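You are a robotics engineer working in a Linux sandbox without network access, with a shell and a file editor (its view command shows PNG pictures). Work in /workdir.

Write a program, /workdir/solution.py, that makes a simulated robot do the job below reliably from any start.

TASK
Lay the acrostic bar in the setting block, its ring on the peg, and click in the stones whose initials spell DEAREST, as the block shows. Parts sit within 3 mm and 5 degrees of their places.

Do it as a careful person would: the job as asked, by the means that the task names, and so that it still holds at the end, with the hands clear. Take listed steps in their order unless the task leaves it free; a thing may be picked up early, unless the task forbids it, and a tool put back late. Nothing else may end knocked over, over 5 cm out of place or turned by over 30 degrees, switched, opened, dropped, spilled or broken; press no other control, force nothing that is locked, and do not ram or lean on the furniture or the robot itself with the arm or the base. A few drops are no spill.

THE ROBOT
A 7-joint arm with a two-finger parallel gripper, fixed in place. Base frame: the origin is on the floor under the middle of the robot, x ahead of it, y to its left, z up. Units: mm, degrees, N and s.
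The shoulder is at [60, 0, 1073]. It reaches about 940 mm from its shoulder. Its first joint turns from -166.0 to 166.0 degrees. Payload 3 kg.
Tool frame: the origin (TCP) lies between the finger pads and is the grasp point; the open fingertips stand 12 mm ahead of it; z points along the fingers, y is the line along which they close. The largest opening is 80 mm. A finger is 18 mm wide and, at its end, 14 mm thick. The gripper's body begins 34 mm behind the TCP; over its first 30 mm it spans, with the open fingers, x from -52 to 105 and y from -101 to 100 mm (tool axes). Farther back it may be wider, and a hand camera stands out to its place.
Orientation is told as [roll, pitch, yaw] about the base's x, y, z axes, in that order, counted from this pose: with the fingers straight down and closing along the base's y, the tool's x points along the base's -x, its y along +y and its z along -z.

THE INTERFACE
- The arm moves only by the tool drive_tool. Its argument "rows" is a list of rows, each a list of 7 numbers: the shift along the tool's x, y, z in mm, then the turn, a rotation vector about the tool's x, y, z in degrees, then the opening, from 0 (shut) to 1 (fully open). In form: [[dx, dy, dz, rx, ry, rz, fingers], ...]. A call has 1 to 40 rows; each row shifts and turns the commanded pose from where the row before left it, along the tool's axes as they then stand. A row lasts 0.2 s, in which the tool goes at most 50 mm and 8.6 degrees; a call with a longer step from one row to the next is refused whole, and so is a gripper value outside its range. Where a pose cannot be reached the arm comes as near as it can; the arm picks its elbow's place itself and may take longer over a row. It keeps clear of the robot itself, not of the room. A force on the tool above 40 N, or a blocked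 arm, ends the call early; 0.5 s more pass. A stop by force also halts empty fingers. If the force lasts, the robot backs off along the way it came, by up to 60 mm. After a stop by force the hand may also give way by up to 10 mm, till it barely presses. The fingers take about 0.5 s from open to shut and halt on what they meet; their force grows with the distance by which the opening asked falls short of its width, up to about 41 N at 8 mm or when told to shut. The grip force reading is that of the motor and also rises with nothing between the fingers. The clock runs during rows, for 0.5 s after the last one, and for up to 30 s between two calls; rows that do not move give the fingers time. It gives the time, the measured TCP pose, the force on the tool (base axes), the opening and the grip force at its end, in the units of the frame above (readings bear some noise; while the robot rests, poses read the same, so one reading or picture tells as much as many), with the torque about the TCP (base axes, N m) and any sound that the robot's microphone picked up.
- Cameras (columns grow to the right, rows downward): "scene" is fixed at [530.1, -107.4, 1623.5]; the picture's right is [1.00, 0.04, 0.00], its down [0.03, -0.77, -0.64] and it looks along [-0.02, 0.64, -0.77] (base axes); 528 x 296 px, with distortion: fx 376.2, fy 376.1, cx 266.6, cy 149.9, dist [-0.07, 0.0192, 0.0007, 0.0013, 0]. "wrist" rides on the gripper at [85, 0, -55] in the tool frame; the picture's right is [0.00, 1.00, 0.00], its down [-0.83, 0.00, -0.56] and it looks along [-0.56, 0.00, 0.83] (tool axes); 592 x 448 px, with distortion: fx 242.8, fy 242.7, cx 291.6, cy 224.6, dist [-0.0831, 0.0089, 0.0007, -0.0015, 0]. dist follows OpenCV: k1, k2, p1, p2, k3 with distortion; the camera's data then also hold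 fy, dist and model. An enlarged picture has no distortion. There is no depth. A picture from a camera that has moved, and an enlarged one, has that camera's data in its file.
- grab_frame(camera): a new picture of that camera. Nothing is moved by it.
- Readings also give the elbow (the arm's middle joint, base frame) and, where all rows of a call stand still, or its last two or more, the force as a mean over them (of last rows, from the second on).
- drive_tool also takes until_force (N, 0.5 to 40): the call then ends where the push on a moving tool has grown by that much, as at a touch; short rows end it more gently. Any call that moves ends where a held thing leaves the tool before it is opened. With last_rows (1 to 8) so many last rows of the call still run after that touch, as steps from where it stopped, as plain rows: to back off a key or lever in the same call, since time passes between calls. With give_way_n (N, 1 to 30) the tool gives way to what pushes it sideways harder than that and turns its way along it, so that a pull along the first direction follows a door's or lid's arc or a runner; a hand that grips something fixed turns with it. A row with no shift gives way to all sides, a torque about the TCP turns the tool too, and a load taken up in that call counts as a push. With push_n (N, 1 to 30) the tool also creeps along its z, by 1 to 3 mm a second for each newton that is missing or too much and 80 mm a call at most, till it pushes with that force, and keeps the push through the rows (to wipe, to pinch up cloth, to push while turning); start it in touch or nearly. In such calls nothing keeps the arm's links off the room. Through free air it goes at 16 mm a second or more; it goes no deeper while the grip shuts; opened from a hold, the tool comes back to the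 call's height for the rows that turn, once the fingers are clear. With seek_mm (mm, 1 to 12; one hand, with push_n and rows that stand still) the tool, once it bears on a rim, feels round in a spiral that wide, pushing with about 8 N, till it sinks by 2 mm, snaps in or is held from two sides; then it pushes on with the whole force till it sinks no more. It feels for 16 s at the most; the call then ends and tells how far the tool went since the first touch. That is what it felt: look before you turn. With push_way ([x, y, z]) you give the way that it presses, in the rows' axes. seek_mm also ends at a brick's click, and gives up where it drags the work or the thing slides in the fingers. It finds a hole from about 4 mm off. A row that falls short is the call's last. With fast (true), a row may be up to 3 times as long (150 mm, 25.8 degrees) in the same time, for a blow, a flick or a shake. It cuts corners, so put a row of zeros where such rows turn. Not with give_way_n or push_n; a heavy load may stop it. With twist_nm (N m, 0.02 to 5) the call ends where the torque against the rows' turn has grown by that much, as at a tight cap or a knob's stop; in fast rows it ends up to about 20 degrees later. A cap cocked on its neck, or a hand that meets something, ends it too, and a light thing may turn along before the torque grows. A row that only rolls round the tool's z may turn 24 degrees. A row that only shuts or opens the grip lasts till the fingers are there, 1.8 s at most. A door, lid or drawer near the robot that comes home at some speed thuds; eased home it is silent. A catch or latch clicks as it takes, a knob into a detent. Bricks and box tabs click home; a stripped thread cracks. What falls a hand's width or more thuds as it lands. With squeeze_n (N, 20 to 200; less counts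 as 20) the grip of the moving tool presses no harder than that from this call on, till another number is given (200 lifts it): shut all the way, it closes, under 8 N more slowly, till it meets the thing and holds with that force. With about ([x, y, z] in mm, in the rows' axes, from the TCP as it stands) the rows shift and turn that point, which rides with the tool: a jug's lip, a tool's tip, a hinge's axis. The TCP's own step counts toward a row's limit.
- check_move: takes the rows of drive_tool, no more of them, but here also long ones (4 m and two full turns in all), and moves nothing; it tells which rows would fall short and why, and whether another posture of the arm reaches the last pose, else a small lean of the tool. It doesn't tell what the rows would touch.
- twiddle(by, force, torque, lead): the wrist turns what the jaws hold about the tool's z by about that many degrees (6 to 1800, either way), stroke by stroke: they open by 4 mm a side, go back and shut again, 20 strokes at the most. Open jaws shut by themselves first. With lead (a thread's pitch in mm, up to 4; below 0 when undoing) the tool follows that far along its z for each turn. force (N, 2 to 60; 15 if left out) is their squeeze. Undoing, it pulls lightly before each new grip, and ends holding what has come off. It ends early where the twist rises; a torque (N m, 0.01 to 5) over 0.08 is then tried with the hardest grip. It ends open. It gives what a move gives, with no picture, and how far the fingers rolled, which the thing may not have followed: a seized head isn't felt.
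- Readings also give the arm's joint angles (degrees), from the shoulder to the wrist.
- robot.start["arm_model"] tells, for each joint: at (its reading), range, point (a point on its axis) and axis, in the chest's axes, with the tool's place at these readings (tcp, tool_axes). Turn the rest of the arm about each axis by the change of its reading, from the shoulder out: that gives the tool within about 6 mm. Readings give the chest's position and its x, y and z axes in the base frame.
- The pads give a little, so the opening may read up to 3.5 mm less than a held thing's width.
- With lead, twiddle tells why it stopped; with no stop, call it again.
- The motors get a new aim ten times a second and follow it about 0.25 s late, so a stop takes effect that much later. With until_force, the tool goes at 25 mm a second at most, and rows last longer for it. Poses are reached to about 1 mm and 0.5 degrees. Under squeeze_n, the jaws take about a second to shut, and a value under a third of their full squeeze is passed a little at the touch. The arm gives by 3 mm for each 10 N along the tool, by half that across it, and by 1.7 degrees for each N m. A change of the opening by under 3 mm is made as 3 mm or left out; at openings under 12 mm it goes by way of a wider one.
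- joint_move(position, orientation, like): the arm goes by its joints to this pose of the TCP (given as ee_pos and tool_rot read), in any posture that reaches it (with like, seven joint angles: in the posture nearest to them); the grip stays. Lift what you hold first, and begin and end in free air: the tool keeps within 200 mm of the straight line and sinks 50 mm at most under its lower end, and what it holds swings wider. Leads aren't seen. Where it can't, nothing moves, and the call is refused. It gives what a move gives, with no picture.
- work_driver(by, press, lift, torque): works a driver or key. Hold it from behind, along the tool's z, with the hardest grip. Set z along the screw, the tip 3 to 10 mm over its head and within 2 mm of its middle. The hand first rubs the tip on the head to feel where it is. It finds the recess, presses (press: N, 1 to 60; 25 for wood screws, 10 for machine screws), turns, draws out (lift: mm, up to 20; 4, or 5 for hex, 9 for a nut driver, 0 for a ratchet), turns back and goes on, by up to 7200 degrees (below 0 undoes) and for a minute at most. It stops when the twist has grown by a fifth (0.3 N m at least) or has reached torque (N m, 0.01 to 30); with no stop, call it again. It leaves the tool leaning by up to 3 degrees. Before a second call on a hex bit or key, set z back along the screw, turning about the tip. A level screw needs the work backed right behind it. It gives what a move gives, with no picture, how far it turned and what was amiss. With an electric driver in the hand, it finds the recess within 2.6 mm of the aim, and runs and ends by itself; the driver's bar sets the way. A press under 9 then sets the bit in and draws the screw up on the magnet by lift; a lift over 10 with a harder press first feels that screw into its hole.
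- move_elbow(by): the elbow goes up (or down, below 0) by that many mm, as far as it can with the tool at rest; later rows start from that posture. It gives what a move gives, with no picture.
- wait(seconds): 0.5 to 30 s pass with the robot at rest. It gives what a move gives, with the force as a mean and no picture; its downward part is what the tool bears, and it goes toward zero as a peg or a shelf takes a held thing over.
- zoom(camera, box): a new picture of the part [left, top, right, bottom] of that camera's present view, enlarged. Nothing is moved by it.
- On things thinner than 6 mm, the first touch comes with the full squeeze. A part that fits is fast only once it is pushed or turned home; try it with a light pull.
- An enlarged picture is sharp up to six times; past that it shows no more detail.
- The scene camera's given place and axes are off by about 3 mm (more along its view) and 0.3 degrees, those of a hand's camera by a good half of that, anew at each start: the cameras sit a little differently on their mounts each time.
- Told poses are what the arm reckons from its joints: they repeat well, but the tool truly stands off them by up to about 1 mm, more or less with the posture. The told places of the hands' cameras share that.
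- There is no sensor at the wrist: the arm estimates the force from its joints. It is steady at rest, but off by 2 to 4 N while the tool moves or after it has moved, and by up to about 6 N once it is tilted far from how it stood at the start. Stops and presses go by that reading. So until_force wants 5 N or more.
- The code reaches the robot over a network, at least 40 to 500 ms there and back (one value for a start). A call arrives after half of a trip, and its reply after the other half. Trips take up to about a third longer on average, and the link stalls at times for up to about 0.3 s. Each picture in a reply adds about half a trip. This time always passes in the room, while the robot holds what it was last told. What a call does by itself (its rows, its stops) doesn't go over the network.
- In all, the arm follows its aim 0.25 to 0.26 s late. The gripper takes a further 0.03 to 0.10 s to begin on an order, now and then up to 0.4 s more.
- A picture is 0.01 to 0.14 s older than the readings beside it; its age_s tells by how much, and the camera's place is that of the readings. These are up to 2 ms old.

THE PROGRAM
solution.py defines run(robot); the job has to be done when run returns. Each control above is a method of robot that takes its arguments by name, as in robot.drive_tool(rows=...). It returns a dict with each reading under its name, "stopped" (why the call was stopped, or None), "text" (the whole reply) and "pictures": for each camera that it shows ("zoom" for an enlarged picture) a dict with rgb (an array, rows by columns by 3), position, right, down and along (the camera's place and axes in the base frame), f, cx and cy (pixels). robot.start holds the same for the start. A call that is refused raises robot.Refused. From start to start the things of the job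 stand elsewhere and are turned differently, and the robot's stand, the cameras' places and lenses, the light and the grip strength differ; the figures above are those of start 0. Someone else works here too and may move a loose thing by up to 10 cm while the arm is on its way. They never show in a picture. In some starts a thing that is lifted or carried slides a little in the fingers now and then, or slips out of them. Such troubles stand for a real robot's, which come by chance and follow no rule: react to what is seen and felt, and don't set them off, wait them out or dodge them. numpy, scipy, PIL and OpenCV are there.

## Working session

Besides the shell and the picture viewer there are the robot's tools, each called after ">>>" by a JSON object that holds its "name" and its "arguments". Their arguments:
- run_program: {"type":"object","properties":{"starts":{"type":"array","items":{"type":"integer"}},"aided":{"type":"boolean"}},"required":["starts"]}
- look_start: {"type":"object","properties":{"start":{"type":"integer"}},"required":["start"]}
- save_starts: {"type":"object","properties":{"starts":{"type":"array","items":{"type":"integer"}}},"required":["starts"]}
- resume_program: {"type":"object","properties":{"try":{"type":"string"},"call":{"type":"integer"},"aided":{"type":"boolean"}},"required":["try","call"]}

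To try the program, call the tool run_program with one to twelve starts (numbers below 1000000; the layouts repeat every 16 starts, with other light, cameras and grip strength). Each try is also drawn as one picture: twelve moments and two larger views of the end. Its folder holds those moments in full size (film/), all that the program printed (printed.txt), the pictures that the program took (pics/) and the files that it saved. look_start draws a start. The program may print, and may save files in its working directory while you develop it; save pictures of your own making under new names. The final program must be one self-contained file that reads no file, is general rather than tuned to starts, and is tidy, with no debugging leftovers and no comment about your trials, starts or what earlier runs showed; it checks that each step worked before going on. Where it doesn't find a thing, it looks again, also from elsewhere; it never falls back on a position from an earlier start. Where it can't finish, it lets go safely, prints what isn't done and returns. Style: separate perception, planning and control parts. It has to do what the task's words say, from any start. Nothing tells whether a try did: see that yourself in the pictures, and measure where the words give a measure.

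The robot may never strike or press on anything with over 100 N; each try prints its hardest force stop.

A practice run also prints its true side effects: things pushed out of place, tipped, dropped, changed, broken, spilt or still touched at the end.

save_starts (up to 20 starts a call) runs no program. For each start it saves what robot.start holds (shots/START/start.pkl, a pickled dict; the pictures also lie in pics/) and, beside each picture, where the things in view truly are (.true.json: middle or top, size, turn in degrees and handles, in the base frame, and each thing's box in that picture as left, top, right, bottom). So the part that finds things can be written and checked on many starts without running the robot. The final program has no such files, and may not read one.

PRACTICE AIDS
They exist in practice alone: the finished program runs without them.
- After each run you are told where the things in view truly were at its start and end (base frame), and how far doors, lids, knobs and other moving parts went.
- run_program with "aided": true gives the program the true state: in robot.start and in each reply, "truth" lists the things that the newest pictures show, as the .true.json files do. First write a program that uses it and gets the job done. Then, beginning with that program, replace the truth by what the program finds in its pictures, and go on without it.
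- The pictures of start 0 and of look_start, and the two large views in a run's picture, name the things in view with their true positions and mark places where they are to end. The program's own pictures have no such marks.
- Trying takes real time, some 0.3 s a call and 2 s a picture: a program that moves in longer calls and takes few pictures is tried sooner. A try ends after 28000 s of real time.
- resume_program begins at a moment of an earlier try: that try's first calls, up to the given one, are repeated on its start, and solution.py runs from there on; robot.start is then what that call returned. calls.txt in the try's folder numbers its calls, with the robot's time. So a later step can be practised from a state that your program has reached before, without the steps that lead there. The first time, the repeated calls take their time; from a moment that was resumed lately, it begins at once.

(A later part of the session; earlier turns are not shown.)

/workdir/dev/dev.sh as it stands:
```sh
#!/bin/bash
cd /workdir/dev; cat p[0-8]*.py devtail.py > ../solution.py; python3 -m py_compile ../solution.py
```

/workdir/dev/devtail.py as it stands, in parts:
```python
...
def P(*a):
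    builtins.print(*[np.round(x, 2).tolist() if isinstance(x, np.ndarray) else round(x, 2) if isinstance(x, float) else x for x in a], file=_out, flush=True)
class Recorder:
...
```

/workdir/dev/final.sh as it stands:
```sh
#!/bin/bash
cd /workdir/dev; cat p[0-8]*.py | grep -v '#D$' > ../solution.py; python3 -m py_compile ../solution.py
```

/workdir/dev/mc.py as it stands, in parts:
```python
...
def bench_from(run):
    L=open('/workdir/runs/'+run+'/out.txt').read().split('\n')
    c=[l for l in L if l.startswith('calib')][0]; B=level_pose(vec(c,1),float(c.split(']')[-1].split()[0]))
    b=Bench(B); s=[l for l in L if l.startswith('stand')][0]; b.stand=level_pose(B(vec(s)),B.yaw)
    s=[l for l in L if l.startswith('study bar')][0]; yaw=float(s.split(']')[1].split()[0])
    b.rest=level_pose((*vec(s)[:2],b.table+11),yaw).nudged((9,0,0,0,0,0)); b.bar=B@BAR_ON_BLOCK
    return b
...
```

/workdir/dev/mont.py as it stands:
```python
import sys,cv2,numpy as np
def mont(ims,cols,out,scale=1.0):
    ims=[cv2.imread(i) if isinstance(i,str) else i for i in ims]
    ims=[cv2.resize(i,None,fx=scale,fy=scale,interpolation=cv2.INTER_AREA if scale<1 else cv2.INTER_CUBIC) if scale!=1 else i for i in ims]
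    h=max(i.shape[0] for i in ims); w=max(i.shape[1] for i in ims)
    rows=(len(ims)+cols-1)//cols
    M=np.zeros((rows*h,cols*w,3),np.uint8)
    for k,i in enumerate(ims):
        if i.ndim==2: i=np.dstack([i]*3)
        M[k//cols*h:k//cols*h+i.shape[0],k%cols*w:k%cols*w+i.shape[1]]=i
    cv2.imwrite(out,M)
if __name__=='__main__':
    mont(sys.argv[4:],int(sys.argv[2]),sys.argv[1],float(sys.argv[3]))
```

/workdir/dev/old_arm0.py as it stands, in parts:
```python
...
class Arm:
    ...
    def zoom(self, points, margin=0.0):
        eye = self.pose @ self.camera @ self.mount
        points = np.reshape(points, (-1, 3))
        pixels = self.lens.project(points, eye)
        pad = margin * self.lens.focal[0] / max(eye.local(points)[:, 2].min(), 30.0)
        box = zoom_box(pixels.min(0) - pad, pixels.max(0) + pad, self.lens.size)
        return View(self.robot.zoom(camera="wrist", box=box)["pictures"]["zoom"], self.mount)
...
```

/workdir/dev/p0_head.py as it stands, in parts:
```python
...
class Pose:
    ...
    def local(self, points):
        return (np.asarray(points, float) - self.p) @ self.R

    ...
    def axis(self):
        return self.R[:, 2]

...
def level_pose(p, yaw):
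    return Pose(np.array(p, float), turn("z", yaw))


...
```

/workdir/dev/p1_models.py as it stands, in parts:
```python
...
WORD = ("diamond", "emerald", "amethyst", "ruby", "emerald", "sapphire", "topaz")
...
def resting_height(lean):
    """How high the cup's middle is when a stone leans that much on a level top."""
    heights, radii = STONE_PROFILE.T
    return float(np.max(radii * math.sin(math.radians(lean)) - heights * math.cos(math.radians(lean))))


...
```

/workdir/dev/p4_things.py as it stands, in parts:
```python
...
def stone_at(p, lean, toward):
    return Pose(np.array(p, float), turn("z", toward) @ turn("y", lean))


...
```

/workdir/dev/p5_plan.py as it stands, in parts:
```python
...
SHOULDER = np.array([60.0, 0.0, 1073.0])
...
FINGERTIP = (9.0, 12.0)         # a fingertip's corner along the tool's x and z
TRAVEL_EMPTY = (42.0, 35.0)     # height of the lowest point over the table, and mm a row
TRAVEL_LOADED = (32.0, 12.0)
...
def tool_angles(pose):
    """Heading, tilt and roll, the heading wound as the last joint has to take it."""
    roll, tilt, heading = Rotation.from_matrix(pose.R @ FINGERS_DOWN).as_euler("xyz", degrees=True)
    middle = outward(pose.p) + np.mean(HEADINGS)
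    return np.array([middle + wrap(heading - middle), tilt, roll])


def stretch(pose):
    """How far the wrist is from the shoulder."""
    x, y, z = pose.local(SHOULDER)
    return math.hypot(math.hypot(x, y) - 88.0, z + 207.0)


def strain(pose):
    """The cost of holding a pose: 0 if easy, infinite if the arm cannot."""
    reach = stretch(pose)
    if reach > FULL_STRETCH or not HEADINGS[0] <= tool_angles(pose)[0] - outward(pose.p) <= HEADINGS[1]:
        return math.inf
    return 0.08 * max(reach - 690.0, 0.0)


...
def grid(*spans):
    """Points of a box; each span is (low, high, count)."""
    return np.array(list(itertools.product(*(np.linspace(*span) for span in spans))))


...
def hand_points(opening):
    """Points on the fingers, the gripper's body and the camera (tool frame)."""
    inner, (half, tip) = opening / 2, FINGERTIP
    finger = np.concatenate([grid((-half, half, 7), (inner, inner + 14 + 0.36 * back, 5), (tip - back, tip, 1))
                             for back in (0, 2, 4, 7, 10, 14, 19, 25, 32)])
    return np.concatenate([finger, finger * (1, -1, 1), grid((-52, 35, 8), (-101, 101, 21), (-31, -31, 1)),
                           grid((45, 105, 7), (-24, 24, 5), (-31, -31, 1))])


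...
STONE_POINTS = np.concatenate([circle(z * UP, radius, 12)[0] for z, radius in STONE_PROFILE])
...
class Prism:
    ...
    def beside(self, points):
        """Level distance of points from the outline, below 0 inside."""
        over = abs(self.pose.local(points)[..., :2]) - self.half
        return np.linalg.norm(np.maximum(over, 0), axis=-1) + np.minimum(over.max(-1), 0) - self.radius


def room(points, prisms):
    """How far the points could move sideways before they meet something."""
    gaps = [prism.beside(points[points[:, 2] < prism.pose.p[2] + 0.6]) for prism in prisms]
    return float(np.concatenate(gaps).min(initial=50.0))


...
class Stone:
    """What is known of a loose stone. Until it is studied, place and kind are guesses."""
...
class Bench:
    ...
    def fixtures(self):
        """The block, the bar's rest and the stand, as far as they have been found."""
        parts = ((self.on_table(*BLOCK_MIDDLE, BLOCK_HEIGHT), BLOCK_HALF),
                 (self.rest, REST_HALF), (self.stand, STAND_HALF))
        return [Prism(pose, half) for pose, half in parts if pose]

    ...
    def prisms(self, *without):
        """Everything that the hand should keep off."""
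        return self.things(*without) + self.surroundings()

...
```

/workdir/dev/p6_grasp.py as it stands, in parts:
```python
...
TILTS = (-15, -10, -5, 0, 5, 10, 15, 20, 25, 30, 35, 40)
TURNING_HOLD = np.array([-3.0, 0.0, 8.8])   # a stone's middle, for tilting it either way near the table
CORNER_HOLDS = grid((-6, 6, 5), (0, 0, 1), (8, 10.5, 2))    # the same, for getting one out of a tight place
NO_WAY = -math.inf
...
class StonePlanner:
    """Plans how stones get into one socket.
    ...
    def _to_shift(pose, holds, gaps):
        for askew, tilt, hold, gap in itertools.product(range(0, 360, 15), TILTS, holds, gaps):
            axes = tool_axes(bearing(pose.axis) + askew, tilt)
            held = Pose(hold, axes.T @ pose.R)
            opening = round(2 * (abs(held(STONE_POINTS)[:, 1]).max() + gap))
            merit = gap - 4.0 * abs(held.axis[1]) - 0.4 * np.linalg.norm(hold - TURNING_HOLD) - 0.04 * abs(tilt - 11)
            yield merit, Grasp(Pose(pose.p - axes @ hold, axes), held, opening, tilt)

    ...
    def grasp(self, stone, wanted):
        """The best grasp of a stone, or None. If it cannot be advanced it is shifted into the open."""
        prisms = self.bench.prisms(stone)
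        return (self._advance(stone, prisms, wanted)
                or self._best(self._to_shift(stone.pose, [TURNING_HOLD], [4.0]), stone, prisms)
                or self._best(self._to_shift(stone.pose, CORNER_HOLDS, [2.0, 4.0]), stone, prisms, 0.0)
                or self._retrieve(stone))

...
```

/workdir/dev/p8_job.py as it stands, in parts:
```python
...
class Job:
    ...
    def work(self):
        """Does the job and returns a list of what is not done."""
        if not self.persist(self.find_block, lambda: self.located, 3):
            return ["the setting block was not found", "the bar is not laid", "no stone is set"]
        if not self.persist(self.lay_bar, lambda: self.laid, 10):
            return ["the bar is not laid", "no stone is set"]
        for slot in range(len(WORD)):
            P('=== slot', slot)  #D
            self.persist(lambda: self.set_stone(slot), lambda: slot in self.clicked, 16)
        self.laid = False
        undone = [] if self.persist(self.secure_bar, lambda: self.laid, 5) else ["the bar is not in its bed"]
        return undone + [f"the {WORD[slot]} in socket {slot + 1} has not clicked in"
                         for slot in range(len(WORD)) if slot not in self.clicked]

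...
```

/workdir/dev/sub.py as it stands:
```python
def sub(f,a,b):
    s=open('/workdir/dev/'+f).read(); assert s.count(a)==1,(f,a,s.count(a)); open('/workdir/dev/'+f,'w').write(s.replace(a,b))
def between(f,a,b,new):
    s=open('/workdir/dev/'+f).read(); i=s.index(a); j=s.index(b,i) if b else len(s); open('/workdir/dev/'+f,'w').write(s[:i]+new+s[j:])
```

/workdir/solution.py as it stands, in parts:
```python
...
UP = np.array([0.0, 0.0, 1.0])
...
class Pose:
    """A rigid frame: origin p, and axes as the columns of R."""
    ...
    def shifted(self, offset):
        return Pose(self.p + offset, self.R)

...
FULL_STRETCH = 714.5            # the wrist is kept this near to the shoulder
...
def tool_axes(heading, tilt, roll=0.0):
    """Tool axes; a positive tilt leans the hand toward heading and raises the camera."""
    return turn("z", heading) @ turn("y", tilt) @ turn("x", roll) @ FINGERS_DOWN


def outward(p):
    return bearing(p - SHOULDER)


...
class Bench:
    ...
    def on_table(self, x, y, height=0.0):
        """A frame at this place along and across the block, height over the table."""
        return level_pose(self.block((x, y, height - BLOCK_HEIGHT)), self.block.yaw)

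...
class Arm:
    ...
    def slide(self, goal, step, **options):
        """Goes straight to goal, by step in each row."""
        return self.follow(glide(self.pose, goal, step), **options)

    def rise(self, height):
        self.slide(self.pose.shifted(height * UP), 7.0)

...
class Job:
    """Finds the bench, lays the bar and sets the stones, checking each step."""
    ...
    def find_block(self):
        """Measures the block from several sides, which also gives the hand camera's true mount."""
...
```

```bash
cd /workdir/dev; grep -v '^ #' ../runs/029_start295/out.txt | cut -c1-200 | head -120; ls ../runs | tail -20
```

```text
calib 7 [-0.42, -1.86, -0.03] [605.66, 604.46, 778.16] -44.81 0.13
stand [-0.5, -116.01, -8.02] 0.56 0.46 0.5
survey [('sapphire', [-243.0, -63.0]), ('amethyst', [-165.0, 40.0]), (None, [-91.0, -166.0]), (None, [-108.0, -114.0]), (None, [72.0, -113.0]), ('emerald', [172.0, -48.0]), ('emerald', [143.0, 16.0]),
study bar [569.62, 572.97, 773.54] -46.88 0.73 0.8 None
bar hover [569.58, 572.94, 773.73] -47.05 0.74 0.74 30.0 [-15.0, 0.0, 7.4]
bar held [-13.97, -0.06, 5.78] [-14.73, 0.14, 7.2] [-0.06, 0.12, 0.09] 0.71
bar held [-14.91, -0.21, 7.29] [-13.97, -0.06, 5.78] [-0.01, 0.06, -0.02] 0.69
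bar release [-44.67, 0.03, 14.01] 714.21 -0.0 [-0.11, 0.39, -0.0]
bed view 0.64 [0.27, 0.2, 0.08]
check bar [[-0.24, -0.25, -0.21], [-0.23, -0.27, -0.89]] 0.56 0.8 None
=== slot 0
measure [424.43, 552.59, 768.09] 179.4 -0.48 0.61 None None
measure [720.39, 370.51, 769.09] 0.15 177.44 0.75 topaz None
grasp [190.0, 35.0, 0.0] 523.95 -13.0 False 23.0
measure [424.93, 552.39, 768.13] 179.78 -102.97 0.75 None None
place [431.36, 690.63, 776.55] [-18.62, -13.0, 0.0]
measure [438.73, 691.37, 768.68] 131.8 -38.18 0.62 None None
grasp [141.82, -10.0, 0.0] 701.01 31.8 False 23.0
measure [438.87, 691.12, 768.69] 130.94 -38.37 0.65 diamond None
place [462.42, 661.62, 776.72] [158.54, 31.8, 0.0]
measure [465.01, 660.64, 767.76] 88.79 -21.24 0.63 diamond None
grasp [158.76, -10.0, 0.0] 700.94 32.79 False 23.0
measure [464.69, 660.6, 767.58] 89.02 -21.56 0.69 diamond None
place [476.47, 647.63, 777.32] [157.09, 32.79, 0.0]
measure [477.45, 647.41, 768.26] 40.5 -22.84 0.64 diamond None
grasp [157.16, -0.5, 0.0] 688.84 40 True 23.0
measure [477.33, 648.0, 768.24] 41.02 -30.65 0.62 diamond None
held [-4.27, 0.17, 12.51] [-4.54, 0.0, 11.82] 0.51 0.7
bar local [-0.11, 0.29, -0.01] 0.36 [192.15, 40.0, 0.0] 688.26
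entered [0.65, -0.2, 1.24]
set? [-0.58, 0.29, 0.62] 0.46 0.69 None
=== slot 1
measure [720.9, 515.91, 769.08] 0.02 19.05 0.76 emerald None
measure [695.48, 450.32, 769.1] 0.1 101.18 0.75 emerald None
grasp [170.0, 30.0, 0.0] 640.24 30 True 23.0
measure [695.45, 450.08, 769.13] 0.14 42.82 0.77 emerald None
held [-4.56, 0.23, 11.06] [-4.64, 0.0, 11.05] -0.27 0.68
bar local [-0.04, 0.13, -0.01] 0.4 [180.15, 30.0, 0.0] 710.87
entered [0.16, 0.59, 1.69]
set? [0.1, 0.27, 0.48] 0.44 0.75 None
=== slot 2
measure [520.05, 750.54, 769.03] 0.16 -78.6 0.75 amethyst None
grasp [220.0, 35.0, 0.0] 711.72 35 True 23.0
measure [520.0, 750.66, 769.23] 0.41 -48.39 0.79 amethyst None
held [-4.51, 0.21, 11.1] [-4.58, 0.0, 11.44] -0.44 0.74
bar local [0.08, 0.09, -0.01] 0.55 [171.15, 35.0, 0.0] 713.89
entered [0.21, 0.3, 1.46]
set? [-0.22, 0.06, 0.64] 0.45 0.73 None
=== slot 3
measure [812.68, 428.95, 768.16] 42.95 124.46 0.059427813 diamond None
measure [808.65, 426.08, 768.09] 83.04 -132.98 0.08772095 diamond None
measure [789.35, 502.61, 767.82] 91.6 -67.95 0.56 ruby None
SETBACK the stone cannot be gripped where it lies 
measure [789.36, 502.89, 767.73] 89.81 -67.59 0.62 ruby None
SETBACK the stone cannot be gripped where it lies 
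measure [578.75, 475.75, 774.19] 0.4 27.16 0.65 coral None
measure [449.98, 601.45, 774.23] 0.24 -8.46 0.73 jet None
measure [789.13, 502.62, 767.8] 91.42 -67.97 0.57 ruby None
SETBACK the stone cannot be gripped where it lies 
measure [789.6, 502.7, 767.74] 89.89 -67.48 0.63 ruby None
SETBACK the stone cannot be gripped where it lies 
measure [789.2, 502.61, 767.8] 91.55 -67.98 0.58 ruby None
SETBACK the stone cannot be gripped where it lies 
measure [789.41, 502.49, 767.74] 89.78 -67.49 0.63 ruby None
SETBACK the stone cannot be gripped where it lies 
measure [789.1, 502.7, 767.8] 91.51 -67.83 0.58 ruby None
SETBACK the stone cannot be gripped where it lies 
measure [789.43, 502.7, 767.73] 89.77 -67.48 0.63 ruby None
SETBACK the stone cannot be gripped where it lies 
measure [789.22, 502.81, 767.81] 90.89 -67.71 0.57 ruby None
SETBACK the stone cannot be gripped where it lies 
measure [789.42, 502.59, 767.73] 89.78 -67.45 0.64 ruby None
SETBACK the stone cannot be gripped where it lies 
measure [789.14, 502.85, 767.8] 91.72 -68.04 0.57 ruby None
SETBACK the stone cannot be gripped where it lies 
measure [789.54, 502.54, 767.74] 90.13 -67.6 0.62 ruby None
SETBACK the stone cannot be gripped where it lies 
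measure [789.34, 502.97, 767.81] 91.72 -68.0 0.56 ruby None
SETBACK the stone cannot be gripped where it lies 
measure [789.75, 502.64, 767.74] 89.85 -67.48 0.62 ruby None
SETBACK the stone cannot be gripped where it lies 
measure [789.29, 502.64, 767.79] 91.25 -68.03 0.58 ruby None
SETBACK the stone cannot be gripped where it lies 
measure [789.54, 502.55, 767.72] 89.81 -67.48 0.62 ruby None
SETBACK the stone cannot be gripped where it lies 
=== slot 4
grasp [200.0, 25.0, 0.0] 688.92 25 True 23.0
measure [720.96, 515.88, 769.14] 0.05 155.98 0.75 emerald None
held [-4.09, -0.01, 11.49] [-4.74, 0.0, 10.68] -0.11 0.75
bar local [-0.07, 0.08, -0.01] 0.5 [216.15, 25.0, 0.0] 689.52
entered [-0.11, 0.32, 1.61]
set? [-0.1, 0.04, 0.85] 0.14 0.73 None
=== slot 5
measure [391.2, 732.74, 769.09] 0.21 -97.54 0.78 sapphire None
grasp [190.0, 30.0, 0.0] 676.95 30 True 23.0
measure [391.31, 732.77, 769.12] 0.01 -105.83 0.8 sapphire None
held [-4.57, -0.11, 10.68] [-4.64, 0.0, 11.05] -0.19 0.72
bar local [0.31, 0.38, -0.02] 0.51 [171.15, 30.0, 0.0] 710.63
entered [0.17, 0.1, 1.72]
set? [0.16, 0.42, 0.49] 0.55 0.72 None
=== slot 6
grasp [150.0, 30.0, 0.0] 635.94 30 True 23.0
measure [720.49, 370.4, 769.14] 0.21 77.42 0.74 topaz None
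held [-4.29, -0.15, 11.16] [-4.64, 0.0, 11.05] -0.4 0.65
bar local [0.49, -0.11, -0.03] 0.47 [168.15, 30.0, 0.0] 713.36
entered [0.33, 0.21, 1.46]
set? [0.23, -0.02, 0.41] 0.58 0.69 None
bed view 0.63 [0.07, 0.06, 0.0]
check bar [[-0.46, -0.68, -0.08], [-0.45, 0.84, -1.2]] 0.7 0.74 None
028_start272
028_start273
028_start274
028_start275
028_start276
028_start277
028_start278
028_start279
029_start280
029_start281
029_start282
029_start283
029_start284
029_start285
029_start286
029_start287
029_start288
029_start289
029_start291
029_start295
```

```bash
cd /workdir/dev; cat lib.py | head -40; grep survey ../runs/029_start295/out.txt | head -2; cat > t295.py <<'E'
from mc import *
b=bench_from('029_start295'); b.filled={0,1,2}
ruby=Stone(stone_at((789.3,502.7,767.8),90,-67.7),'ruby',True)
others=[Stone(level_pose(p,0),k,True) for p,k in (((720.9,515.9,769.1),'emerald'),((720.4,370.5,769.1),'topaz'))]
for name,st in (('with',others),('without',others[1:])):
    b.stones=[ruby]+st; pl=StonePlanner(b,3); g=pl.grasp(ruby,True)
    print(name, g and (tool_angles(g.tool).round(1),round(stretch(g.tool),1),g.opening,g.held.p,g.held.axis.round(2)))
    n=0
    for m,g in pl._to_shift(ruby.pose,CORNER_HOLDS,[2.0]):
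        if strain(g.tool)<math.inf:
            n+=1
            if n<12: print('  ',tool_angles(g.tool).round(1),round(stretch(g.tool),1),g.opening,g.held.p,round(room(g.tool(hand_points(g.opening)),b.prisms(ruby)),1))
    print(n)
E
python3 t295.py
```

```text
import pickle,time,glob,os,sys
from mont import mont
for _f in sorted(glob.glob('/workdir/dev/p[0-6]*.py')): exec(open(_f).read())
def load(run):
    d='/workdir/runs/'+run; out=[]
    with open(d+'/calls.pkl','rb') as f:
        while True:
            try: n,kw,r=pickle.load(f)
            except EOFError: break
            for v in r.get('pictures',{}).values(): v['rgb']=cv2.imdecode(v['rgb'],1)
            out.append((n,kw,r))
    return out
def draw(v,pose,edges,k=2,half=110,centre=None):
    P,T=edges(pose.local(v.pose.p)); uv=v.project(pose(P)); c=(v.project(pose.p) if centre is None else centre).astype(int)
    im=cv2.resize(cv2.getRectSubPix(v.rgb,(2*half+1,2*half+1),(float(c[0]),float(c[1]))),None,fx=k,fy=k,interpolation=cv2.INTER_CUBIC)
    for p in uv: cv2.circle(im,tuple(int(q) for q in np.round((p-c+half+0.5)*k-0.5)),1,(0,255,255),-1)
    return im[:,:,::-1]
import re,ast
def session(run):
    """calls, mount, block for a recorded job run"""
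    C=load(run); S=[]
    for n,kw,r in C[:24]:
        if n=='zoom' and kw['camera']=='wrist' and len(S)<7:
            v=View(r['pictures']['zoom']); s=sight_legend(v)
            if s: S.append((v,*s))
    M,B,e=calibrate(S); return C,M,B
def tagged(run,tag):
    """(call number of the last zoom, line) for log lines starting with tag"""
    out=[];last=None
    for l in open('/workdir/runs/'+run+'/out.txt'):
        m=re.match(r' #(\d+) zoom',l)
        if m: last=int(m.group(1))
        elif l.startswith(tag): out.append((last,l.strip()))
    return out
def vec(l,k=0): return np.array(ast.literal_eval(re.findall(r'\[[^\[\]]*\]',l)[k]))
def toolpose(C,i):
    while 'ee_pos' not in C[i][2]: i-=1
    r=C[i][2]; ro,ti,he=r['tool_rot']; return Pose(np.array(r['ee_pos'],float),tool_axes(he,ti,ro))
def P(*a): print(*[np.round(x, 2).tolist() if isinstance(x, np.ndarray) else round(x, 2) if isinstance(x, float) else x for x in a])
survey [('sapphire', [-243.0, -63.0]), ('amethyst', [-165.0, 40.0]), (None, [-91.0, -166.0]), (None, [-108.0, -114.0]), (None, [72.0, -113.0]), ('emerald', [172.0, -48.0]), ('emerald', [143.0, 16.0]), (None, [247.0, -87.0]), ('ruby', [272.0, 37.0])] [523.55, 522.51, 770.14]
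with None
   [187.3  40.    0. ] 714.0 22 [ 0.   0.  10.5] -8.4
   [187.3  40.    0. ] 714.4 22 [3. 0. 8.] -1824.5
   [187.3  40.    0. ] 712.6 22 [ 3.   0.  10.5] -1824.1
   [187.3  40.    0. ] 713.0 22 [6. 0. 8.] -1920.4
   [187.3  40.    0. ] 711.1 22 [ 6.   0.  10.5] -1826.9
   [202.3  35.    0. ] 713.0 22 [ 0.   0.  10.5] -19.1
   [202.3  35.    0. ] 713.0 22 [3. 0. 8.] -1825.1
   [202.3  35.    0. ] 711.2 22 [ 3.   0.  10.5] -1824.5
   [202.3  35.    0. ] 711.1 22 [6. 0. 8.] -1827.1
   [202.3  35.    0. ] 709.3 22 [ 6.   0.  10.5] -1826.6
   [202.3  40.    0. ] 712.7 22 [-6.  0.  8.] -13.4
37
without None
   [187.3  40.    0. ] 714.0 22 [ 0.   0.  10.5] -0.0
   [187.3  40.    0. ] 714.4 22 [3. 0. 8.] -1824.5
   [187.3  40.    0. ] 712.6 22 [ 3.   0.  10.5] -1824.1
   [187.3  40.    0. ] 713.0 22 [6. 0. 8.] -1920.4
   [187.3  40.    0. ] 711.1 22 [ 6.   0.  10.5] -1826.9
   [202.3  35.    0. ] 713.0 22 [ 0.   0.  10.5] -19.1
   [202.3  35.    0. ] 713.0 22 [3. 0. 8.] -1825.1
   [202.3  35.    0. ] 711.2 22 [ 3.   0.  10.5] -1824.5
   [202.3  35.    0. ] 711.1 22 [6. 0. 8.] -1827.1
   [202.3  35.    0. ] 709.3 22 [ 6.   0.  10.5] -1826.6
   [202.3  40.    0. ] 712.7 22 [-6.  0.  8.] -13.4
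37
```

```bash
cd /workdir/dev; cat > tail_body.py <<'E'

def run(robot):
    robot = Recorder(robot)
    job = Job(robot); job.find_block(); arm, bench = job.arm, job.bench
    spot = bench.on_table(0, 215).p
    P('spot', spot, bench.table, outward(spot))
    arm.opening = 23.0
    for tilt in (20, 40, 45, 50, 55, 60, 65):
        goal = Pose(spot + 12 * UP, tool_axes(outward(spot) + 180, tilt))
        P(stretch(goal))
        arm.slide(Pose(arm.pose.p * (1, 1, 0) + (bench.table + 90) * UP, arm.pose.R), 20.0)
        arm.slide(goal.shifted(75 * UP), 30.0)
        arm.slide(goal.shifted(30 * UP), 6.0, until_force=8.0)
        why = arm.slide(goal.shifted(-4 * UP), 1.0, until_force=6.0)
        t = math.radians(tilt)
        P('touch', tilt, tool_angles(arm.pose), arm.pose.p[2] - bench.table, 'finger', 9 * math.sin(t) + 12 * math.cos(t), 'envelope', 52 * math.sin(t) - 34 * math.cos(t), why)
        if tilt in (50, 65): robot.grab_frame(camera='scene')
    arm.rise(60)
E
cat p[0-8]*.py devtail.py tail_body.py > ../solution.py; python3 -m py_compile ../solution.py; for i in 0 1 2 4 5; do ls ../runs | grep "start$i$" | tail -1; done
```

```text
025_start0
024_start1
025_start4
025_start5
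```

>>> {"name": "run_program", "arguments": {"starts": [0], "aided": true}}

```text
start 0: the program ran to its end; ended at 144 s after 67 calls; force stops 0; side effects: none; picture: runs/030_start0/film.png
truly, at the start (base frame, mm): acrostic bar middle [558.0, 490.0, 774.0], turned -44.0 degrees; sapphire stone middle [367.0, 632.0, 769.0], turned 108.0 degrees; emerald stone middle [483.0, 613.0, 769.0], turned 119.0 degrees; ruby stone middle [695.0, 380.0, 769.0], turned 138.0 degrees; topaz stone middle [406.0, 702.0, 769.0], turned 84.0 degrees; diamond stone middle [720.0, 296.0, 769.0], turned 155.0 degrees; emerald stone middle [759.0, 426.0, 769.0], turned 170.0 degrees; amethyst stone middle [782.0, 345.0, 769.0], turned 49.0 degrees
truly, at the end (base frame, mm): acrostic bar middle [558.0, 490.0, 774.0], turned -44.0 degrees; emerald stone middle [483.0, 613.0, 769.0], turned 119.0 degrees; ruby stone middle [695.0, 380.0, 769.0], turned 138.0 degrees; diamond stone middle [720.0, 296.0, 769.0], turned 155.0 degrees; emerald stone middle [759.0, 426.0, 769.0], turned 170.0 degrees; amethyst stone middle [782.0, 345.0, 769.0], turned 49.0 degrees; ochre-inked charm middle [717.0, 642.0, 764.0], turned -7.0 degrees; ink-stained scrap paper middle [804.0, 614.0, 760.0], its own corners [[694.0, 621.0, 760.0], [811.0, 503.0, 763.0], [915.0, 606.0, 760.0], [798.0, 724.0, 763.0]], 100% lying open; finished flower charm middle [723.0, 752.0, 764.0], turned -17.0 degrees; setting block middle [619.0, 548.0, 773.0], turned -45.0 degrees; navy backing disc middle [815.0, 546.0, 760.0], turned -45.0 degrees; twine loop middle [718.0, 787.0, 761.0]; twine loop middle [724.0, 789.0, 761.0]; twine knot middle [718.0, 814.0, 763.0], turned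 -45.0 degrees; bar rest middle [565.0, 483.0, 765.0], turned -44.0 degrees; red backing disc middle [918.0, 762.0, 764.0], turned -25.0 degrees
```

```bash
cd /workdir/dev; ./final.sh; grep -v '^ #' ../runs/030_start0/out.txt | cut -c1-200; ls ../runs/030_start0/pics | tail -5
```

```text
calib 7 [0.29, 0.59, -2.19] [605.81, 533.17, 778.88] -45.03 0.1
spot [757.92, 685.12, 760.88] 760.88 44.47
835.6
touch 20 [162.9, 21.0, -6.1] 37.92 finger 14.35 envelope -14.16 None
802.37
touch 40 [190.1, 29.9, -4.6] 75.62 finger 14.98 envelope 7.38 None
799.14
touch 45 [200.5, 35.0, -4.2] 68.82 finger 14.85 envelope 12.73 None
798.08
touch 50 [205.2, 38.1, -3.7] 80.82 finger 14.61 envelope 17.98 None
799.22
touch 55 [210.9, 43.9, -3.4] 69.42 finger 14.26 envelope 23.09 None
802.53
touch 60 [213.6, 47.6, -3.2] 81.12 finger 13.79 envelope 28.03 None
807.96
touch 65 [214.9, 50.2, -2.8] 81.92 finger 13.23 envelope 32.76 None
020_zoom.png
062_scene.json
062_scene.png
085_scene.json
085_scene.png
```

```bash
cd /workdir/dev; for d in ../runs/027_start2*; do n=${d##*start}; echo -n "$n L$((n%16)) "; grep -h '^calib' $d/out.txt | head -1 | cut -c1-100; grep -h '^survey' $d/out.txt | head -1; done
```

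```text
249 L9 calib 7 [0.03, 0.37, 0.24] [605.29, 533.84, 779.49] -45.17 0.09
survey [('emerald', [-234.0, -71.0]), ('sapphire', [-145.0, -63.0]), (None, [-108.0, -118.0]), ('ruby', [107.0, -158.0]), (None, [71.0, -119.0]), ('amethyst', [161.0, -73.0]), (None, [38.0, -14.0]), (None, [65.0, -14.0]), (None, [156.0, 17.0]), (None, [193.0, 16.0]), ('emerald', [247.0, -107.0])] [518.12, 448.06, 771.49]
```

```bash
cd /workdir/dev; for d in ../runs/0*_start{256,257,258,259,260,261,262,263,264,265,266,267,284,285,286,287}; do [ -f $d/out.txt ] || continue; n=${d##*start}; echo -n "$n L$((n%16)) "; grep -h '^calib' $d/out.txt | head -1 | cut -d']' -f2-3; grep -h '^survey' $d/out.txt | head -1 | tr -d "'" | sed 's/\.0//g'; done
```

```text
256 L0  [604.6, 533.93, 780.46] -45.05 0.17
survey [(None, [-109, -118]), (sapphire, [-239, -102]), (emerald, [-145, -34]), (None, [-260, -26]), (None, [-62, -50]), (None, [71, -120]), (ruby, [170, -48]), (emerald, [183, 29]), (None, [248, -96]), (amethyst, [257, -12])] [516.42, 447.87, 772.43]
257 L1  [606.74, 533.06, 778.98] -45.02 0.1
survey [(ruby, [-210, 36]), (sapphire, [-32, -159]), (None, [-109, -120]), (None, [94, -171]), (None, [70, -119]), (emerald, [205, -75]), (emerald, [132, -39]), (None, [185, 25]), (None, [234, -136])] [519.28, 447.26, 770.95]
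258 L2  [641.18, 497.74, 777.92] -44.64 0.14
survey [(None, [-110, -115]), (None, [-132, -77]), (sapphire, [-203, -51]), (None, [-164, -25]), (emerald, [-192, 20]), (ruby, [202, -166]), (None, [69, -118]), (amethyst, [195, -85]), (emerald, [198, -32])] [553.46, 412.25, 769.9]
259 L3  [675.76, 534.05, 778.53] -45.04 0.15
survey [(None, [-213, -158]), (None, [-110, -119]), (sapphire, [-229, -92]), (None, [-145, -76]), (emerald, [-173, -33]), (ruby, [-23, -167]), (None, [-54, -57]), (None, [70, -118]), (emerald, [131, -56]), (amethyst, [243, -46])] [588.25, 448.57, 770.51]
260 L4  [463.81, 534.21, 779.1] -45.03 0.14
survey [(None, [-109, -118]), (sapphire, [-210, -52]), (None, [-270, -55]), (None, [189, -145]), (None, [72, -120]), (amethyst, [191, -94]), (emerald, [85, -71]), (ruby, [126, -48]), (emerald, [209, -46])] [376.43, 448.29, 7718]
261 L5  [570.16, 427.81, 778.84] -44.92 0.08
survey [(None, [-270, -114]), (None, [-222, -37]), (sapphire, [-132, -37]), (None, [-109, -118]), (None, [70, -119]), (amethyst, [139, -80]), (emerald, [173, 25]), (emerald, [262, -104]), (ruby, [237, -16])] [482.83, 3425, 770.83]
262 L6  [676.07, 462.7, 778.87] -45.0 0.14
survey [(ruby, [-158, -59]), (sapphire, [-158, -8]), (None, [-218, 51]), (None, [-109, -120]), (emerald, [51, -153]), (None, [71, -120]), (amethyst, [215, -115]), (emerald, [94, -53]), (None, [217, -3])] [588.46, 376.84, 770.84]
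263 L7  [605.34, 604.51, 777.91] -44.98 0.12
survey [(sapphire, [-243, -64]), (amethyst, [-165, 39]), (None, [-92, -166]), (None, [-108, -115]), (None, [72, -113]), (emerald, [172, -47]), (emerald, [144, 16]), (None, [247, -86]), (ruby, [272, 39])] [523.33, 522.62, 769.89]
264 L8  [535.25, 604.13, 779.48] -45.17 0.12
survey [(emerald, [-231, -149]), (sapphire, [-256, -107]), (amethyst, [-216, -63]), (None, [-192, -10]), (emerald, [18, -175]), (None, [-109, -119]), (None, [72, -120]), (None, [163, -61]), (ruby, [214, -9])] [447.65, 517.81, 771.46]
265 L9  [606.0, 533.55, 778.97] -44.96 0.04
survey [(emerald, [-235, -69]), (sapphire, [-146, -61]), (None, [-109, -119]), (ruby, [107, -159]), (None, [72, -120]), (amethyst, [161, -74]), (None, [156, 17]), (None, [193, 17]), (emerald, [246, -107])] [518.42, 447.97, 770.97]
266 L10  [534.95, 463.35, 779.65] -44.91 0.12
survey [(ruby, [-168, -38]), (None, [-189, 24]), (None, [-41, -171]), (None, [-109, -120]), (amethyst, [177, -169]), (emerald, [191, -132]), (None, [70, -119]), (emerald, [203, -81]), (sapphire, [256, -63])] [447.61, 377.15, 771.65]
267 L11  [641.31, 497.89, 778.6] -44.7 0.1
survey [(emerald, [-229, -12]), (ruby, [-145, -11]), (None, [-146, 41]), (amethyst, [-36, -161]), (None, [-108, -120]), (sapphire, [52, -152]), (None, [70, -119]), (None, [224, -99]), (emerald, [149, -11])] [554.1, 411.38, 770.6]
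284 L12  [805.85, -151.63, 777.99] -89.95 0.12
survey [(None, [-109, -118]), (sapphire, [-263, -68]), (emerald, [-163, -31]), (None, [-216, 12]), (ruby, [-2, -180]), (amethyst, [122, -154]), (None, [71, -120]), (None, [185, -85]), (emerald, [145, -17])] [683.56, -150.65, 769.99]
285 L13  [499.32, 568.42, 778.5] -44.81 0.1
survey [(None, [-108, -117]), (None, [-226, -116]), (None, [-215, -16]), (sapphire, [-47, -159]), (None, [19, -26]), (ruby, [51, -160]), (None, [72, -121]), (emerald, [199, -45]), (amethyst, [157, -3]), (emerald, [224, 23])] [411.87, 481.72, 770.5]
286 L14  [534.94, 533.64, 778.92] -44.95 0.1
survey [(emerald, [-163, -62]), (emerald, [-19, -169]), (None, [-109, -120]), (sapphire, [223, -129]), (None, [71, -120]), (amethyst, [220, -71]), (ruby, [199, -2]), (None, [195, 30]), (None, [277, -33])] [447.62, 447.26, 770.9]
287 L15  [535.94, 533.28, 779.57] -44.99 0.11
survey [(ruby, [-162, -79]), (None, [-288, -70]), (emerald, [-209, -63]), (None, [-109, -120]), (amethyst, [85, -172]), (coral, [71, -116]), (emerald, [201, -112]), (None, [121, -85]), (None, [166, -24])] [448.66, 447.43, 771.56]
```

```bash
cd /workdir/dev; cat > tail_body.py <<'E'

def run(robot):
    robot = Recorder(robot)
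    job = Job(robot); job.find_block(); arm, bench = job.arm, job.bench
    arm.opening = 23.0
    for x, y, tilt in ((30, 200, 30), (30, 78, 30), (30, 78, 35), (30, 78, 40), (30, 82, 45), (30, 85, 50), (175, 100, 45), (-165, 100, 45)):
        spot = bench.on_table(x, y).p
        goal = Pose(spot + 12 * UP, tool_axes(bench.block.yaw - 90, tilt))
        if stretch(goal) > FULL_STRETCH or abs(x) > 100: P('skip', x, y, stretch(goal)); continue
        arm.slide(Pose(arm.pose.p * (1, 1, 0) + (bench.table + 90) * UP, arm.pose.R), 20.0)
        arm.slide(goal.shifted(75 * UP), 30.0)
        arm.slide(goal.shifted(30 * UP), 6.0, until_force=8.0)
        why = arm.slide(goal.shifted(-4 * UP), 1.0, until_force=6.0)
        t = math.radians(tilt)
        P('touch', tilt, tool_angles(arm.pose), arm.pose.p[2] - bench.table, 'finger', 9 * math.sin(t) + 12 * math.cos(t), 'envelope on block', 18 + 52 * math.sin(t) - 34 * math.cos(t), why)
        if tilt in (50,): robot.zoom(camera='scene', box=[170, 60, 400, 190])
    arm.rise(60)
E
cat p[0-8]*.py devtail.py tail_body.py > ../solution.py; python3 -m py_compile ../solution.py
```

```text
(no output)
```

>>> {"name": "run_program", "arguments": {"starts": [5], "aided": true}}

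```text
start 5: the program ran to its end; ended at 101 s after 43 calls; force stops 0; side effects: none; picture: runs/031_start5/film.png
truly, at the start (base frame, mm): acrostic bar middle [540.0, 388.0, 774.0], turned -44.0 degrees; sapphire stone middle [453.0, 496.0, 769.0], turned -42.0 degrees; emerald stone middle [711.0, 324.0, 769.0], turned -110.0 degrees; ruby stone middle [728.0, 250.0, 769.0], turned 146.0 degrees; topaz stone middle [389.0, 561.0, 769.0], turned 6.0 degrees; diamond stone middle [303.0, 544.0, 769.0], turned -79.0 degrees; emerald stone middle [683.0, 169.0, 769.0], turned -6.0 degrees; amethyst stone middle [614.0, 274.0, 769.0], turned 37.0 degrees; jet stone middle [410.0, 422.0, 774.0], turned -45.0 degrees; stone stand middle [483.0, 342.0, 765.0], turned -45.0 degrees; coral stone middle [537.0, 294.0, 774.0], turned -45.0 degrees; bar rest middle [547.0, 381.0, 765.0], turned -44.0 degrees; setting block middle [583.0, 442.0, 773.0], turned -45.0 degrees
truly, at the end (base frame, mm): sapphire stone middle [453.0, 496.0, 769.0], turned -42.0 degrees; emerald stone middle [711.0, 324.0, 769.0], turned -110.0 degrees; ruby stone middle [728.0, 250.0, 769.0], turned 146.0 degrees; topaz stone middle [389.0, 561.0, 769.0], turned 6.0 degrees; diamond stone middle [303.0, 544.0, 769.0], turned -79.0 degrees; emerald stone middle [683.0, 169.0, 769.0], turned -6.0 degrees; setting block middle [583.0, 442.0, 773.0], turned -45.0 degrees; ochre-inked charm middle [682.0, 536.0, 764.0], turned -6.0 degrees; ink-stained scrap paper middle [769.0, 508.0, 760.0], its own corners [[659.0, 515.0, 760.0], [776.0, 398.0, 763.0], [880.0, 500.0, 760.0], [763.0, 618.0, 763.0]], 100% lying open; navy backing disc middle [780.0, 440.0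, 761.0], turned -45.0 degrees; bar rest middle [547.0, 381.0, 765.0], turned -44.0 degrees; finished flower charm middle [687.0, 646.0, 764.0], turned -16.0 degrees; stone stand middle [483.0, 342.0, 765.0], turned -45.0 degrees; twine loop middle [683.0, 681.0, 761.0]; twine loop middle [688.0, 683.0, 761.0]; jet stone middle [410.0, 422.0, 774.0], turned -45.0 degrees
```

```bash
cd /workdir/dev; ./final.sh; grep -v '^ #' ../runs/031_start5/out.txt | cut -c1-240; ls ../runs/031_start5/pics | tail -3
```

```text
calib 7 [0.5, 0.76, -0.57] [569.73, 427.75, 779.34] -45.12 0.07
touch 30 [225.0, 30.2, 0.0] 14.86 finger 14.89 envelope on block 14.56 stopped in row 35: the force on the tool changed by as much as was asked; the commanded pose now lies on the row's line, as far along as the tool got
touch 30 [225.0, 29.7, 0.0] 13.76 finger 14.89 envelope on block 14.56 stopped in row 30: the force on the tool changed by as much as was asked; the commanded pose now lies on the row's line, as far along as the tool got
touch 35 [224.8, 34.9, -0.1] 14.06 finger 14.99 envelope on block 19.97 stopped in row 32: the force on the tool changed by as much as was asked; the commanded pose now lies on the row's line, as far along as the tool got
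touch 40 [224.9, 39.7, 0.2] 15.36 finger 14.98 envelope on block 25.38 stopped in row 29: the force on the tool changed by as much as was asked; the commanded pose now lies on the row's line, as far along as the tool got
touch 45 [224.8, 44.9, -0.2] 21.56 finger 14.85 envelope on block 30.73 stopped in row 24: the force on the tool changed by as much as was asked; the commanded pose now lies on the row's line, as far along as the tool got
touch 50 [225.0, 50.0, 0.0] 27.66 finger 14.61 envelope on block 35.98 stopped in row 19: the force on the tool changed by as much as was asked; the commanded pose now lies on the row's line, as far along as the tool got
skip 175 100 628.11
skip -165 100 602.08
020_zoom.png
056_zoom.json
056_zoom.png
```

View /workdir/runs/031_start5/pics/056_zoom.png

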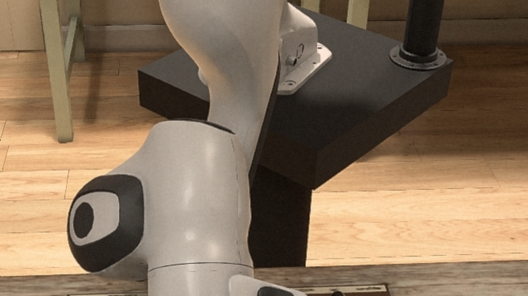

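View /workdir/runs/031_start5/film.png

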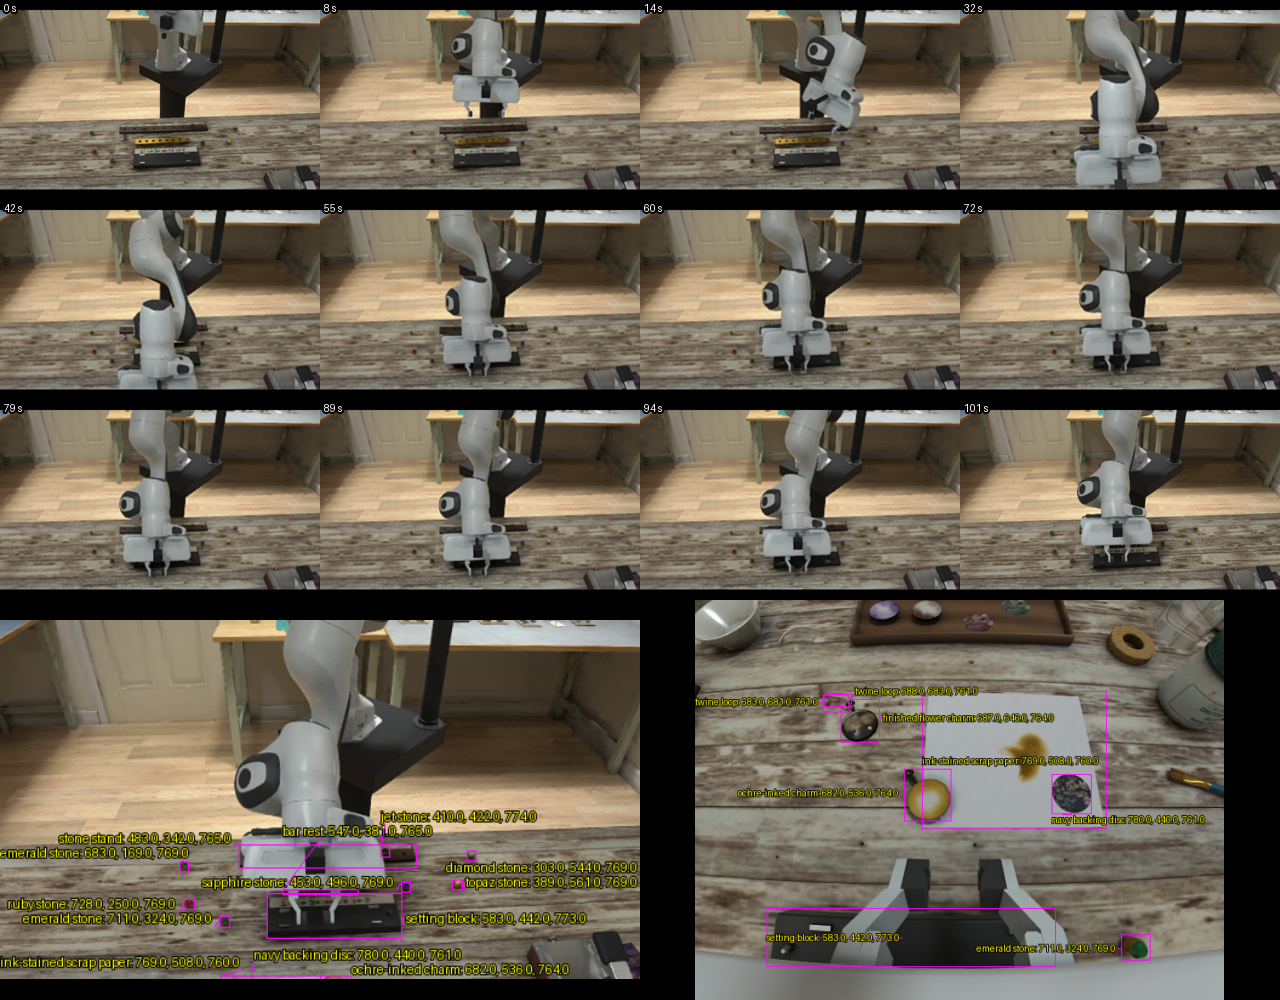

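```bash
cd /workdir/dev; mkdir -p bak/v2; cp p*.py bak/v2/; cat > far.py <<'E'
from mc import *
rng=np.random.default_rng(2)
res={}
for run in ('029_start295','026_start259' if os.path.exists('../runs/026_start259') else glob.glob('../runs/*_start259')[-1].split('/')[-1]):
    b=bench_from(run); b.filled={0,1,2}; pl=StonePlanner(b,3); n=0; t=time.time()
    while n<110:
        p=b.block((rng.uniform(-330,330),rng.uniform(-60,140),0)); r=np.hypot(*(p-SHOULDER)[:2])
        if not 840<r<900: continue
        lean=rng.choice([42,90,90,132,180,0])
        pose=stone_at((*p[:2],b.table+resting_height(lean)),lean,rng.uniform(0,360)); pts=pose(STONE_POINTS)
        if any(((pr.beside(pts)<12)&(pts[:,2]<pr.pose.p[2]-0.3)).any() for pr in b.fixtures()): continue
        st=Stone(pose,'ruby',True); b.stones=[st]; g=pl.grasp(st,True); n+=1; b.stones=[]
        res.setdefault(int(r//10*10),[]).append(g is not None)
        if g is None and r<885: print('  none',run,b.block.local(p)[:2].round(),round(r),lean)
    print(run,time.time()-t)
for k in sorted(res): print(k,sum(res[k]),len(res[k]))
E
python3 far.py
```

```text
  none 029_start295 [127.  34.] 852 0
  none 029_start295 [147.  62.] 882 0
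  none 029_start295 [184.  57.] 882 90
  none 029_start295 [-132.   41.] 871 42
029_start295 26.799585103988647
  none 026_start259 [130.  50.] 884 42
  none 026_start259 [128.  32.] 865 42
  none 026_start259 [181.  34.] 880 90
026_start259 27.514765977859497
840 20 20
850 40 41
860 30 31
870 27 29
880 27 42
890 7 57
```

```bash
cd /workdir/dev; cat > e5.py <<'E'
from sub import *
sub('p5_plan.py','''    return np.concatenate([finger, finger * (1, -1, 1), grid((-52, 35, 8), (-101, 101, 21), (-31, -31, 1)),
                           grid((45, 105, 7), (-24, 24, 5), (-31, -31, 1))])
''','''    body = [grid((x, x, 1), (-101, 101, 21), (z, z, 1)) for x, z in BODY_PROFILE]
    return np.concatenate([finger, finger * (1, -1, 1), *body, grid((45, 105, 7), (-24, 24, 5), (-31, -31, 1))])
''')
sub('p5_plan.py','''TRAVEL_EMPTY =''','''BODY_PROFILE = ((-52, -44), (-44, -38), *((x, -31) for x in range(-36, 37, 12)))    # its underside, as (x, z)
TRAVEL_EMPTY =''')
E
python3 e5.py; sed -n 6,16p p5_plan.py; python3 far.py
```

```text
SHOULDER = np.array([60.0, 0.0, 1073.0])
FULL_STRETCH = 714.5            # the wrist is kept this near to the shoulder
HEADINGS = (-102.0, 190.0)      # what the last joint allows, counted from the arm's direction
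FINGERTIP = (9.0, 12.0)         # a fingertip's corner along the tool's x and z
BODY_PROFILE = ((-52, -44), (-44, -38), *((x, -31) for x in range(-36, 37, 12)))    # its underside, as (x, z)
TRAVEL_EMPTY = (42.0, 35.0)     # height of the lowest point over the table, and mm a row
TRAVEL_LOADED = (32.0, 12.0)
FRONT_LINE = -80.0              # loads are kept behind this, away from the table's edge (block's y)

# The table's back and back corners, where other things stand, as (left, right, front, height) in
# the block's frame.
  none 029_start295 [127.  34.] 852 0
  none 029_start295 [-132.   41.] 871 42
029_start295 23.430349349975586
  none 026_start259 [130.  50.] 884 42
  none 026_start259 [128.  32.] 865 42
026_start259 22.184565782546997
840 20 20
850 40 41
860 30 31
870 28 29
880 33 42
890 10 57
```

```bash
cd /workdir/dev; cat > e6.py <<'E'
from sub import *
sub('p6_grasp.py','(8, 10.5, 2))    #','(8, 12, 3))      #')
sub('p6_grasp.py','itertools.product(range(0, 360, 15), TILTS, holds, gaps)','itertools.product(range(0, 360, 15), (*TILTS, 45), holds, gaps)')
sub('p8_job.py','''        for slot in range(len(WORD)):
            P('=== slot', slot)  #D
''','''        for slot in [*range(len(WORD))] * 2:    # a stone that was hemmed in may be free the second time
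            P('=== slot', slot)  #D
''')
E
python3 e6.py; python3 far.py; python3 t295.py | grep with
```

```text
  none 029_start295 [127.  34.] 852 0
029_start295 35.66623520851135
  none 026_start259 [130.  50.] 884 42
  none 026_start259 [128.  32.] 865 42
026_start259 32.53005337715149
840 20 20
850 40 41
860 30 31
870 29 29
880 33 42
890 21 57
with (array([217.3,  35. ,   0. ]), 713.8, 26, array([-3.,  0., 10.]), array([-0.21,  0.97, -0.15]))
without (array([217.3,  35. ,   0. ]), 713.8, 26, array([-3.,  0., 10.]), array([-0.21,  0.97, -0.15]))
```

```bash
cd /workdir/dev; sed -i 's/r<885/r<892/' far.py; python3 far.py | grep none; grep -n "=== slot 3" -A8 ../runs/029_start295/out.txt | cut -c1-150; grep -n "set?" -B3 ../runs/029_start295/out.txt | sed -n 11,15p | cut -c1-150
```

```text
  none 029_start295 [29. 75.] 889 180
  none 029_start295 [127.  34.] 852 0
  none 029_start295 [156.  66.] 887 90
  none 029_start295 [-42.  75.] 892 180
  none 029_start295 [189.  62.] 888 90
  none 029_start295 [-126.   59.] 888 180
  none 029_start295 [27. 76.] 890 90
  none 029_start295 [-132.   60.] 890 180
  none 029_start295 [123.  74.] 891 0
  none 029_start295 [-134.   57.] 887 90
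  none 026_start259 [-124.   75.] 891 132
  none 026_start259 [130.  50.] 884 42
  none 026_start259 [128.  32.] 865 42
  none 026_start259 [-32.  77.] 890 42
  none 026_start259 [130.  58.] 891 0
  none 026_start259 [-32.  74.] 888 0
207:=== slot 3
208- #159 10  [800.1, 425.0, 832.5] [0.0, 24.8, -150.2] w 59.8 0.0 F [0.9, 0.2, -0.2] t 313.8 
209- #160 zoom
210-measure [812.68, 428.95, 768.16] 42.95 124.46 0.059427813 diamond None
211- #161 7  [787.4, 439.3, 829.3] [-0.1, 32.0, 180.0] w 59.8 0.0 F [2.2, 0.5, -1.3] t 316.7 
212- #162 zoom
213-measure [808.65, 426.08, 768.09] 83.04 -132.98 0.08772095 diamond None
214- #163 5  [801.9, 412.4, 932.3] [0.2, 15.1, -170.0] w 59.8 0.0 F [2.5, 1.0, 0.3] t 319.3 
215- #164 zoom
199- #152 2  [611.5, 639.4, 800.3] [0.2, 34.8, 171.4] w 18.2 0.0 F [1.5, 1.0, 0.6] t 297.3 
200- #153 5  [611.6, 640.0, 824.1] [0.2, 34.8, 171.4] w 18.2 0.1 F [0.3, 0.5, 0.4] t 299.2 
201- #154 zoom
202:set? [-0.22, 0.06, 0.64] 0.45 0.73 None
--
```

```bash
cd /workdir/dev; ./dev.sh; echo 'PRESET |= {0,1,2}' >> ../solution.py; sed -n 155,162p ../runs/029_start295/calls.txt | cut -c1-100
```

```text
155 301.8 s drive_tool
156 304.5 s drive_tool
157 309.1 s drive_tool
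158 311.0 s drive_tool
159 313.8 s drive_tool
160 314.1 s zoom
161 316.7 s drive_tool
162 317.1 s zoom
```

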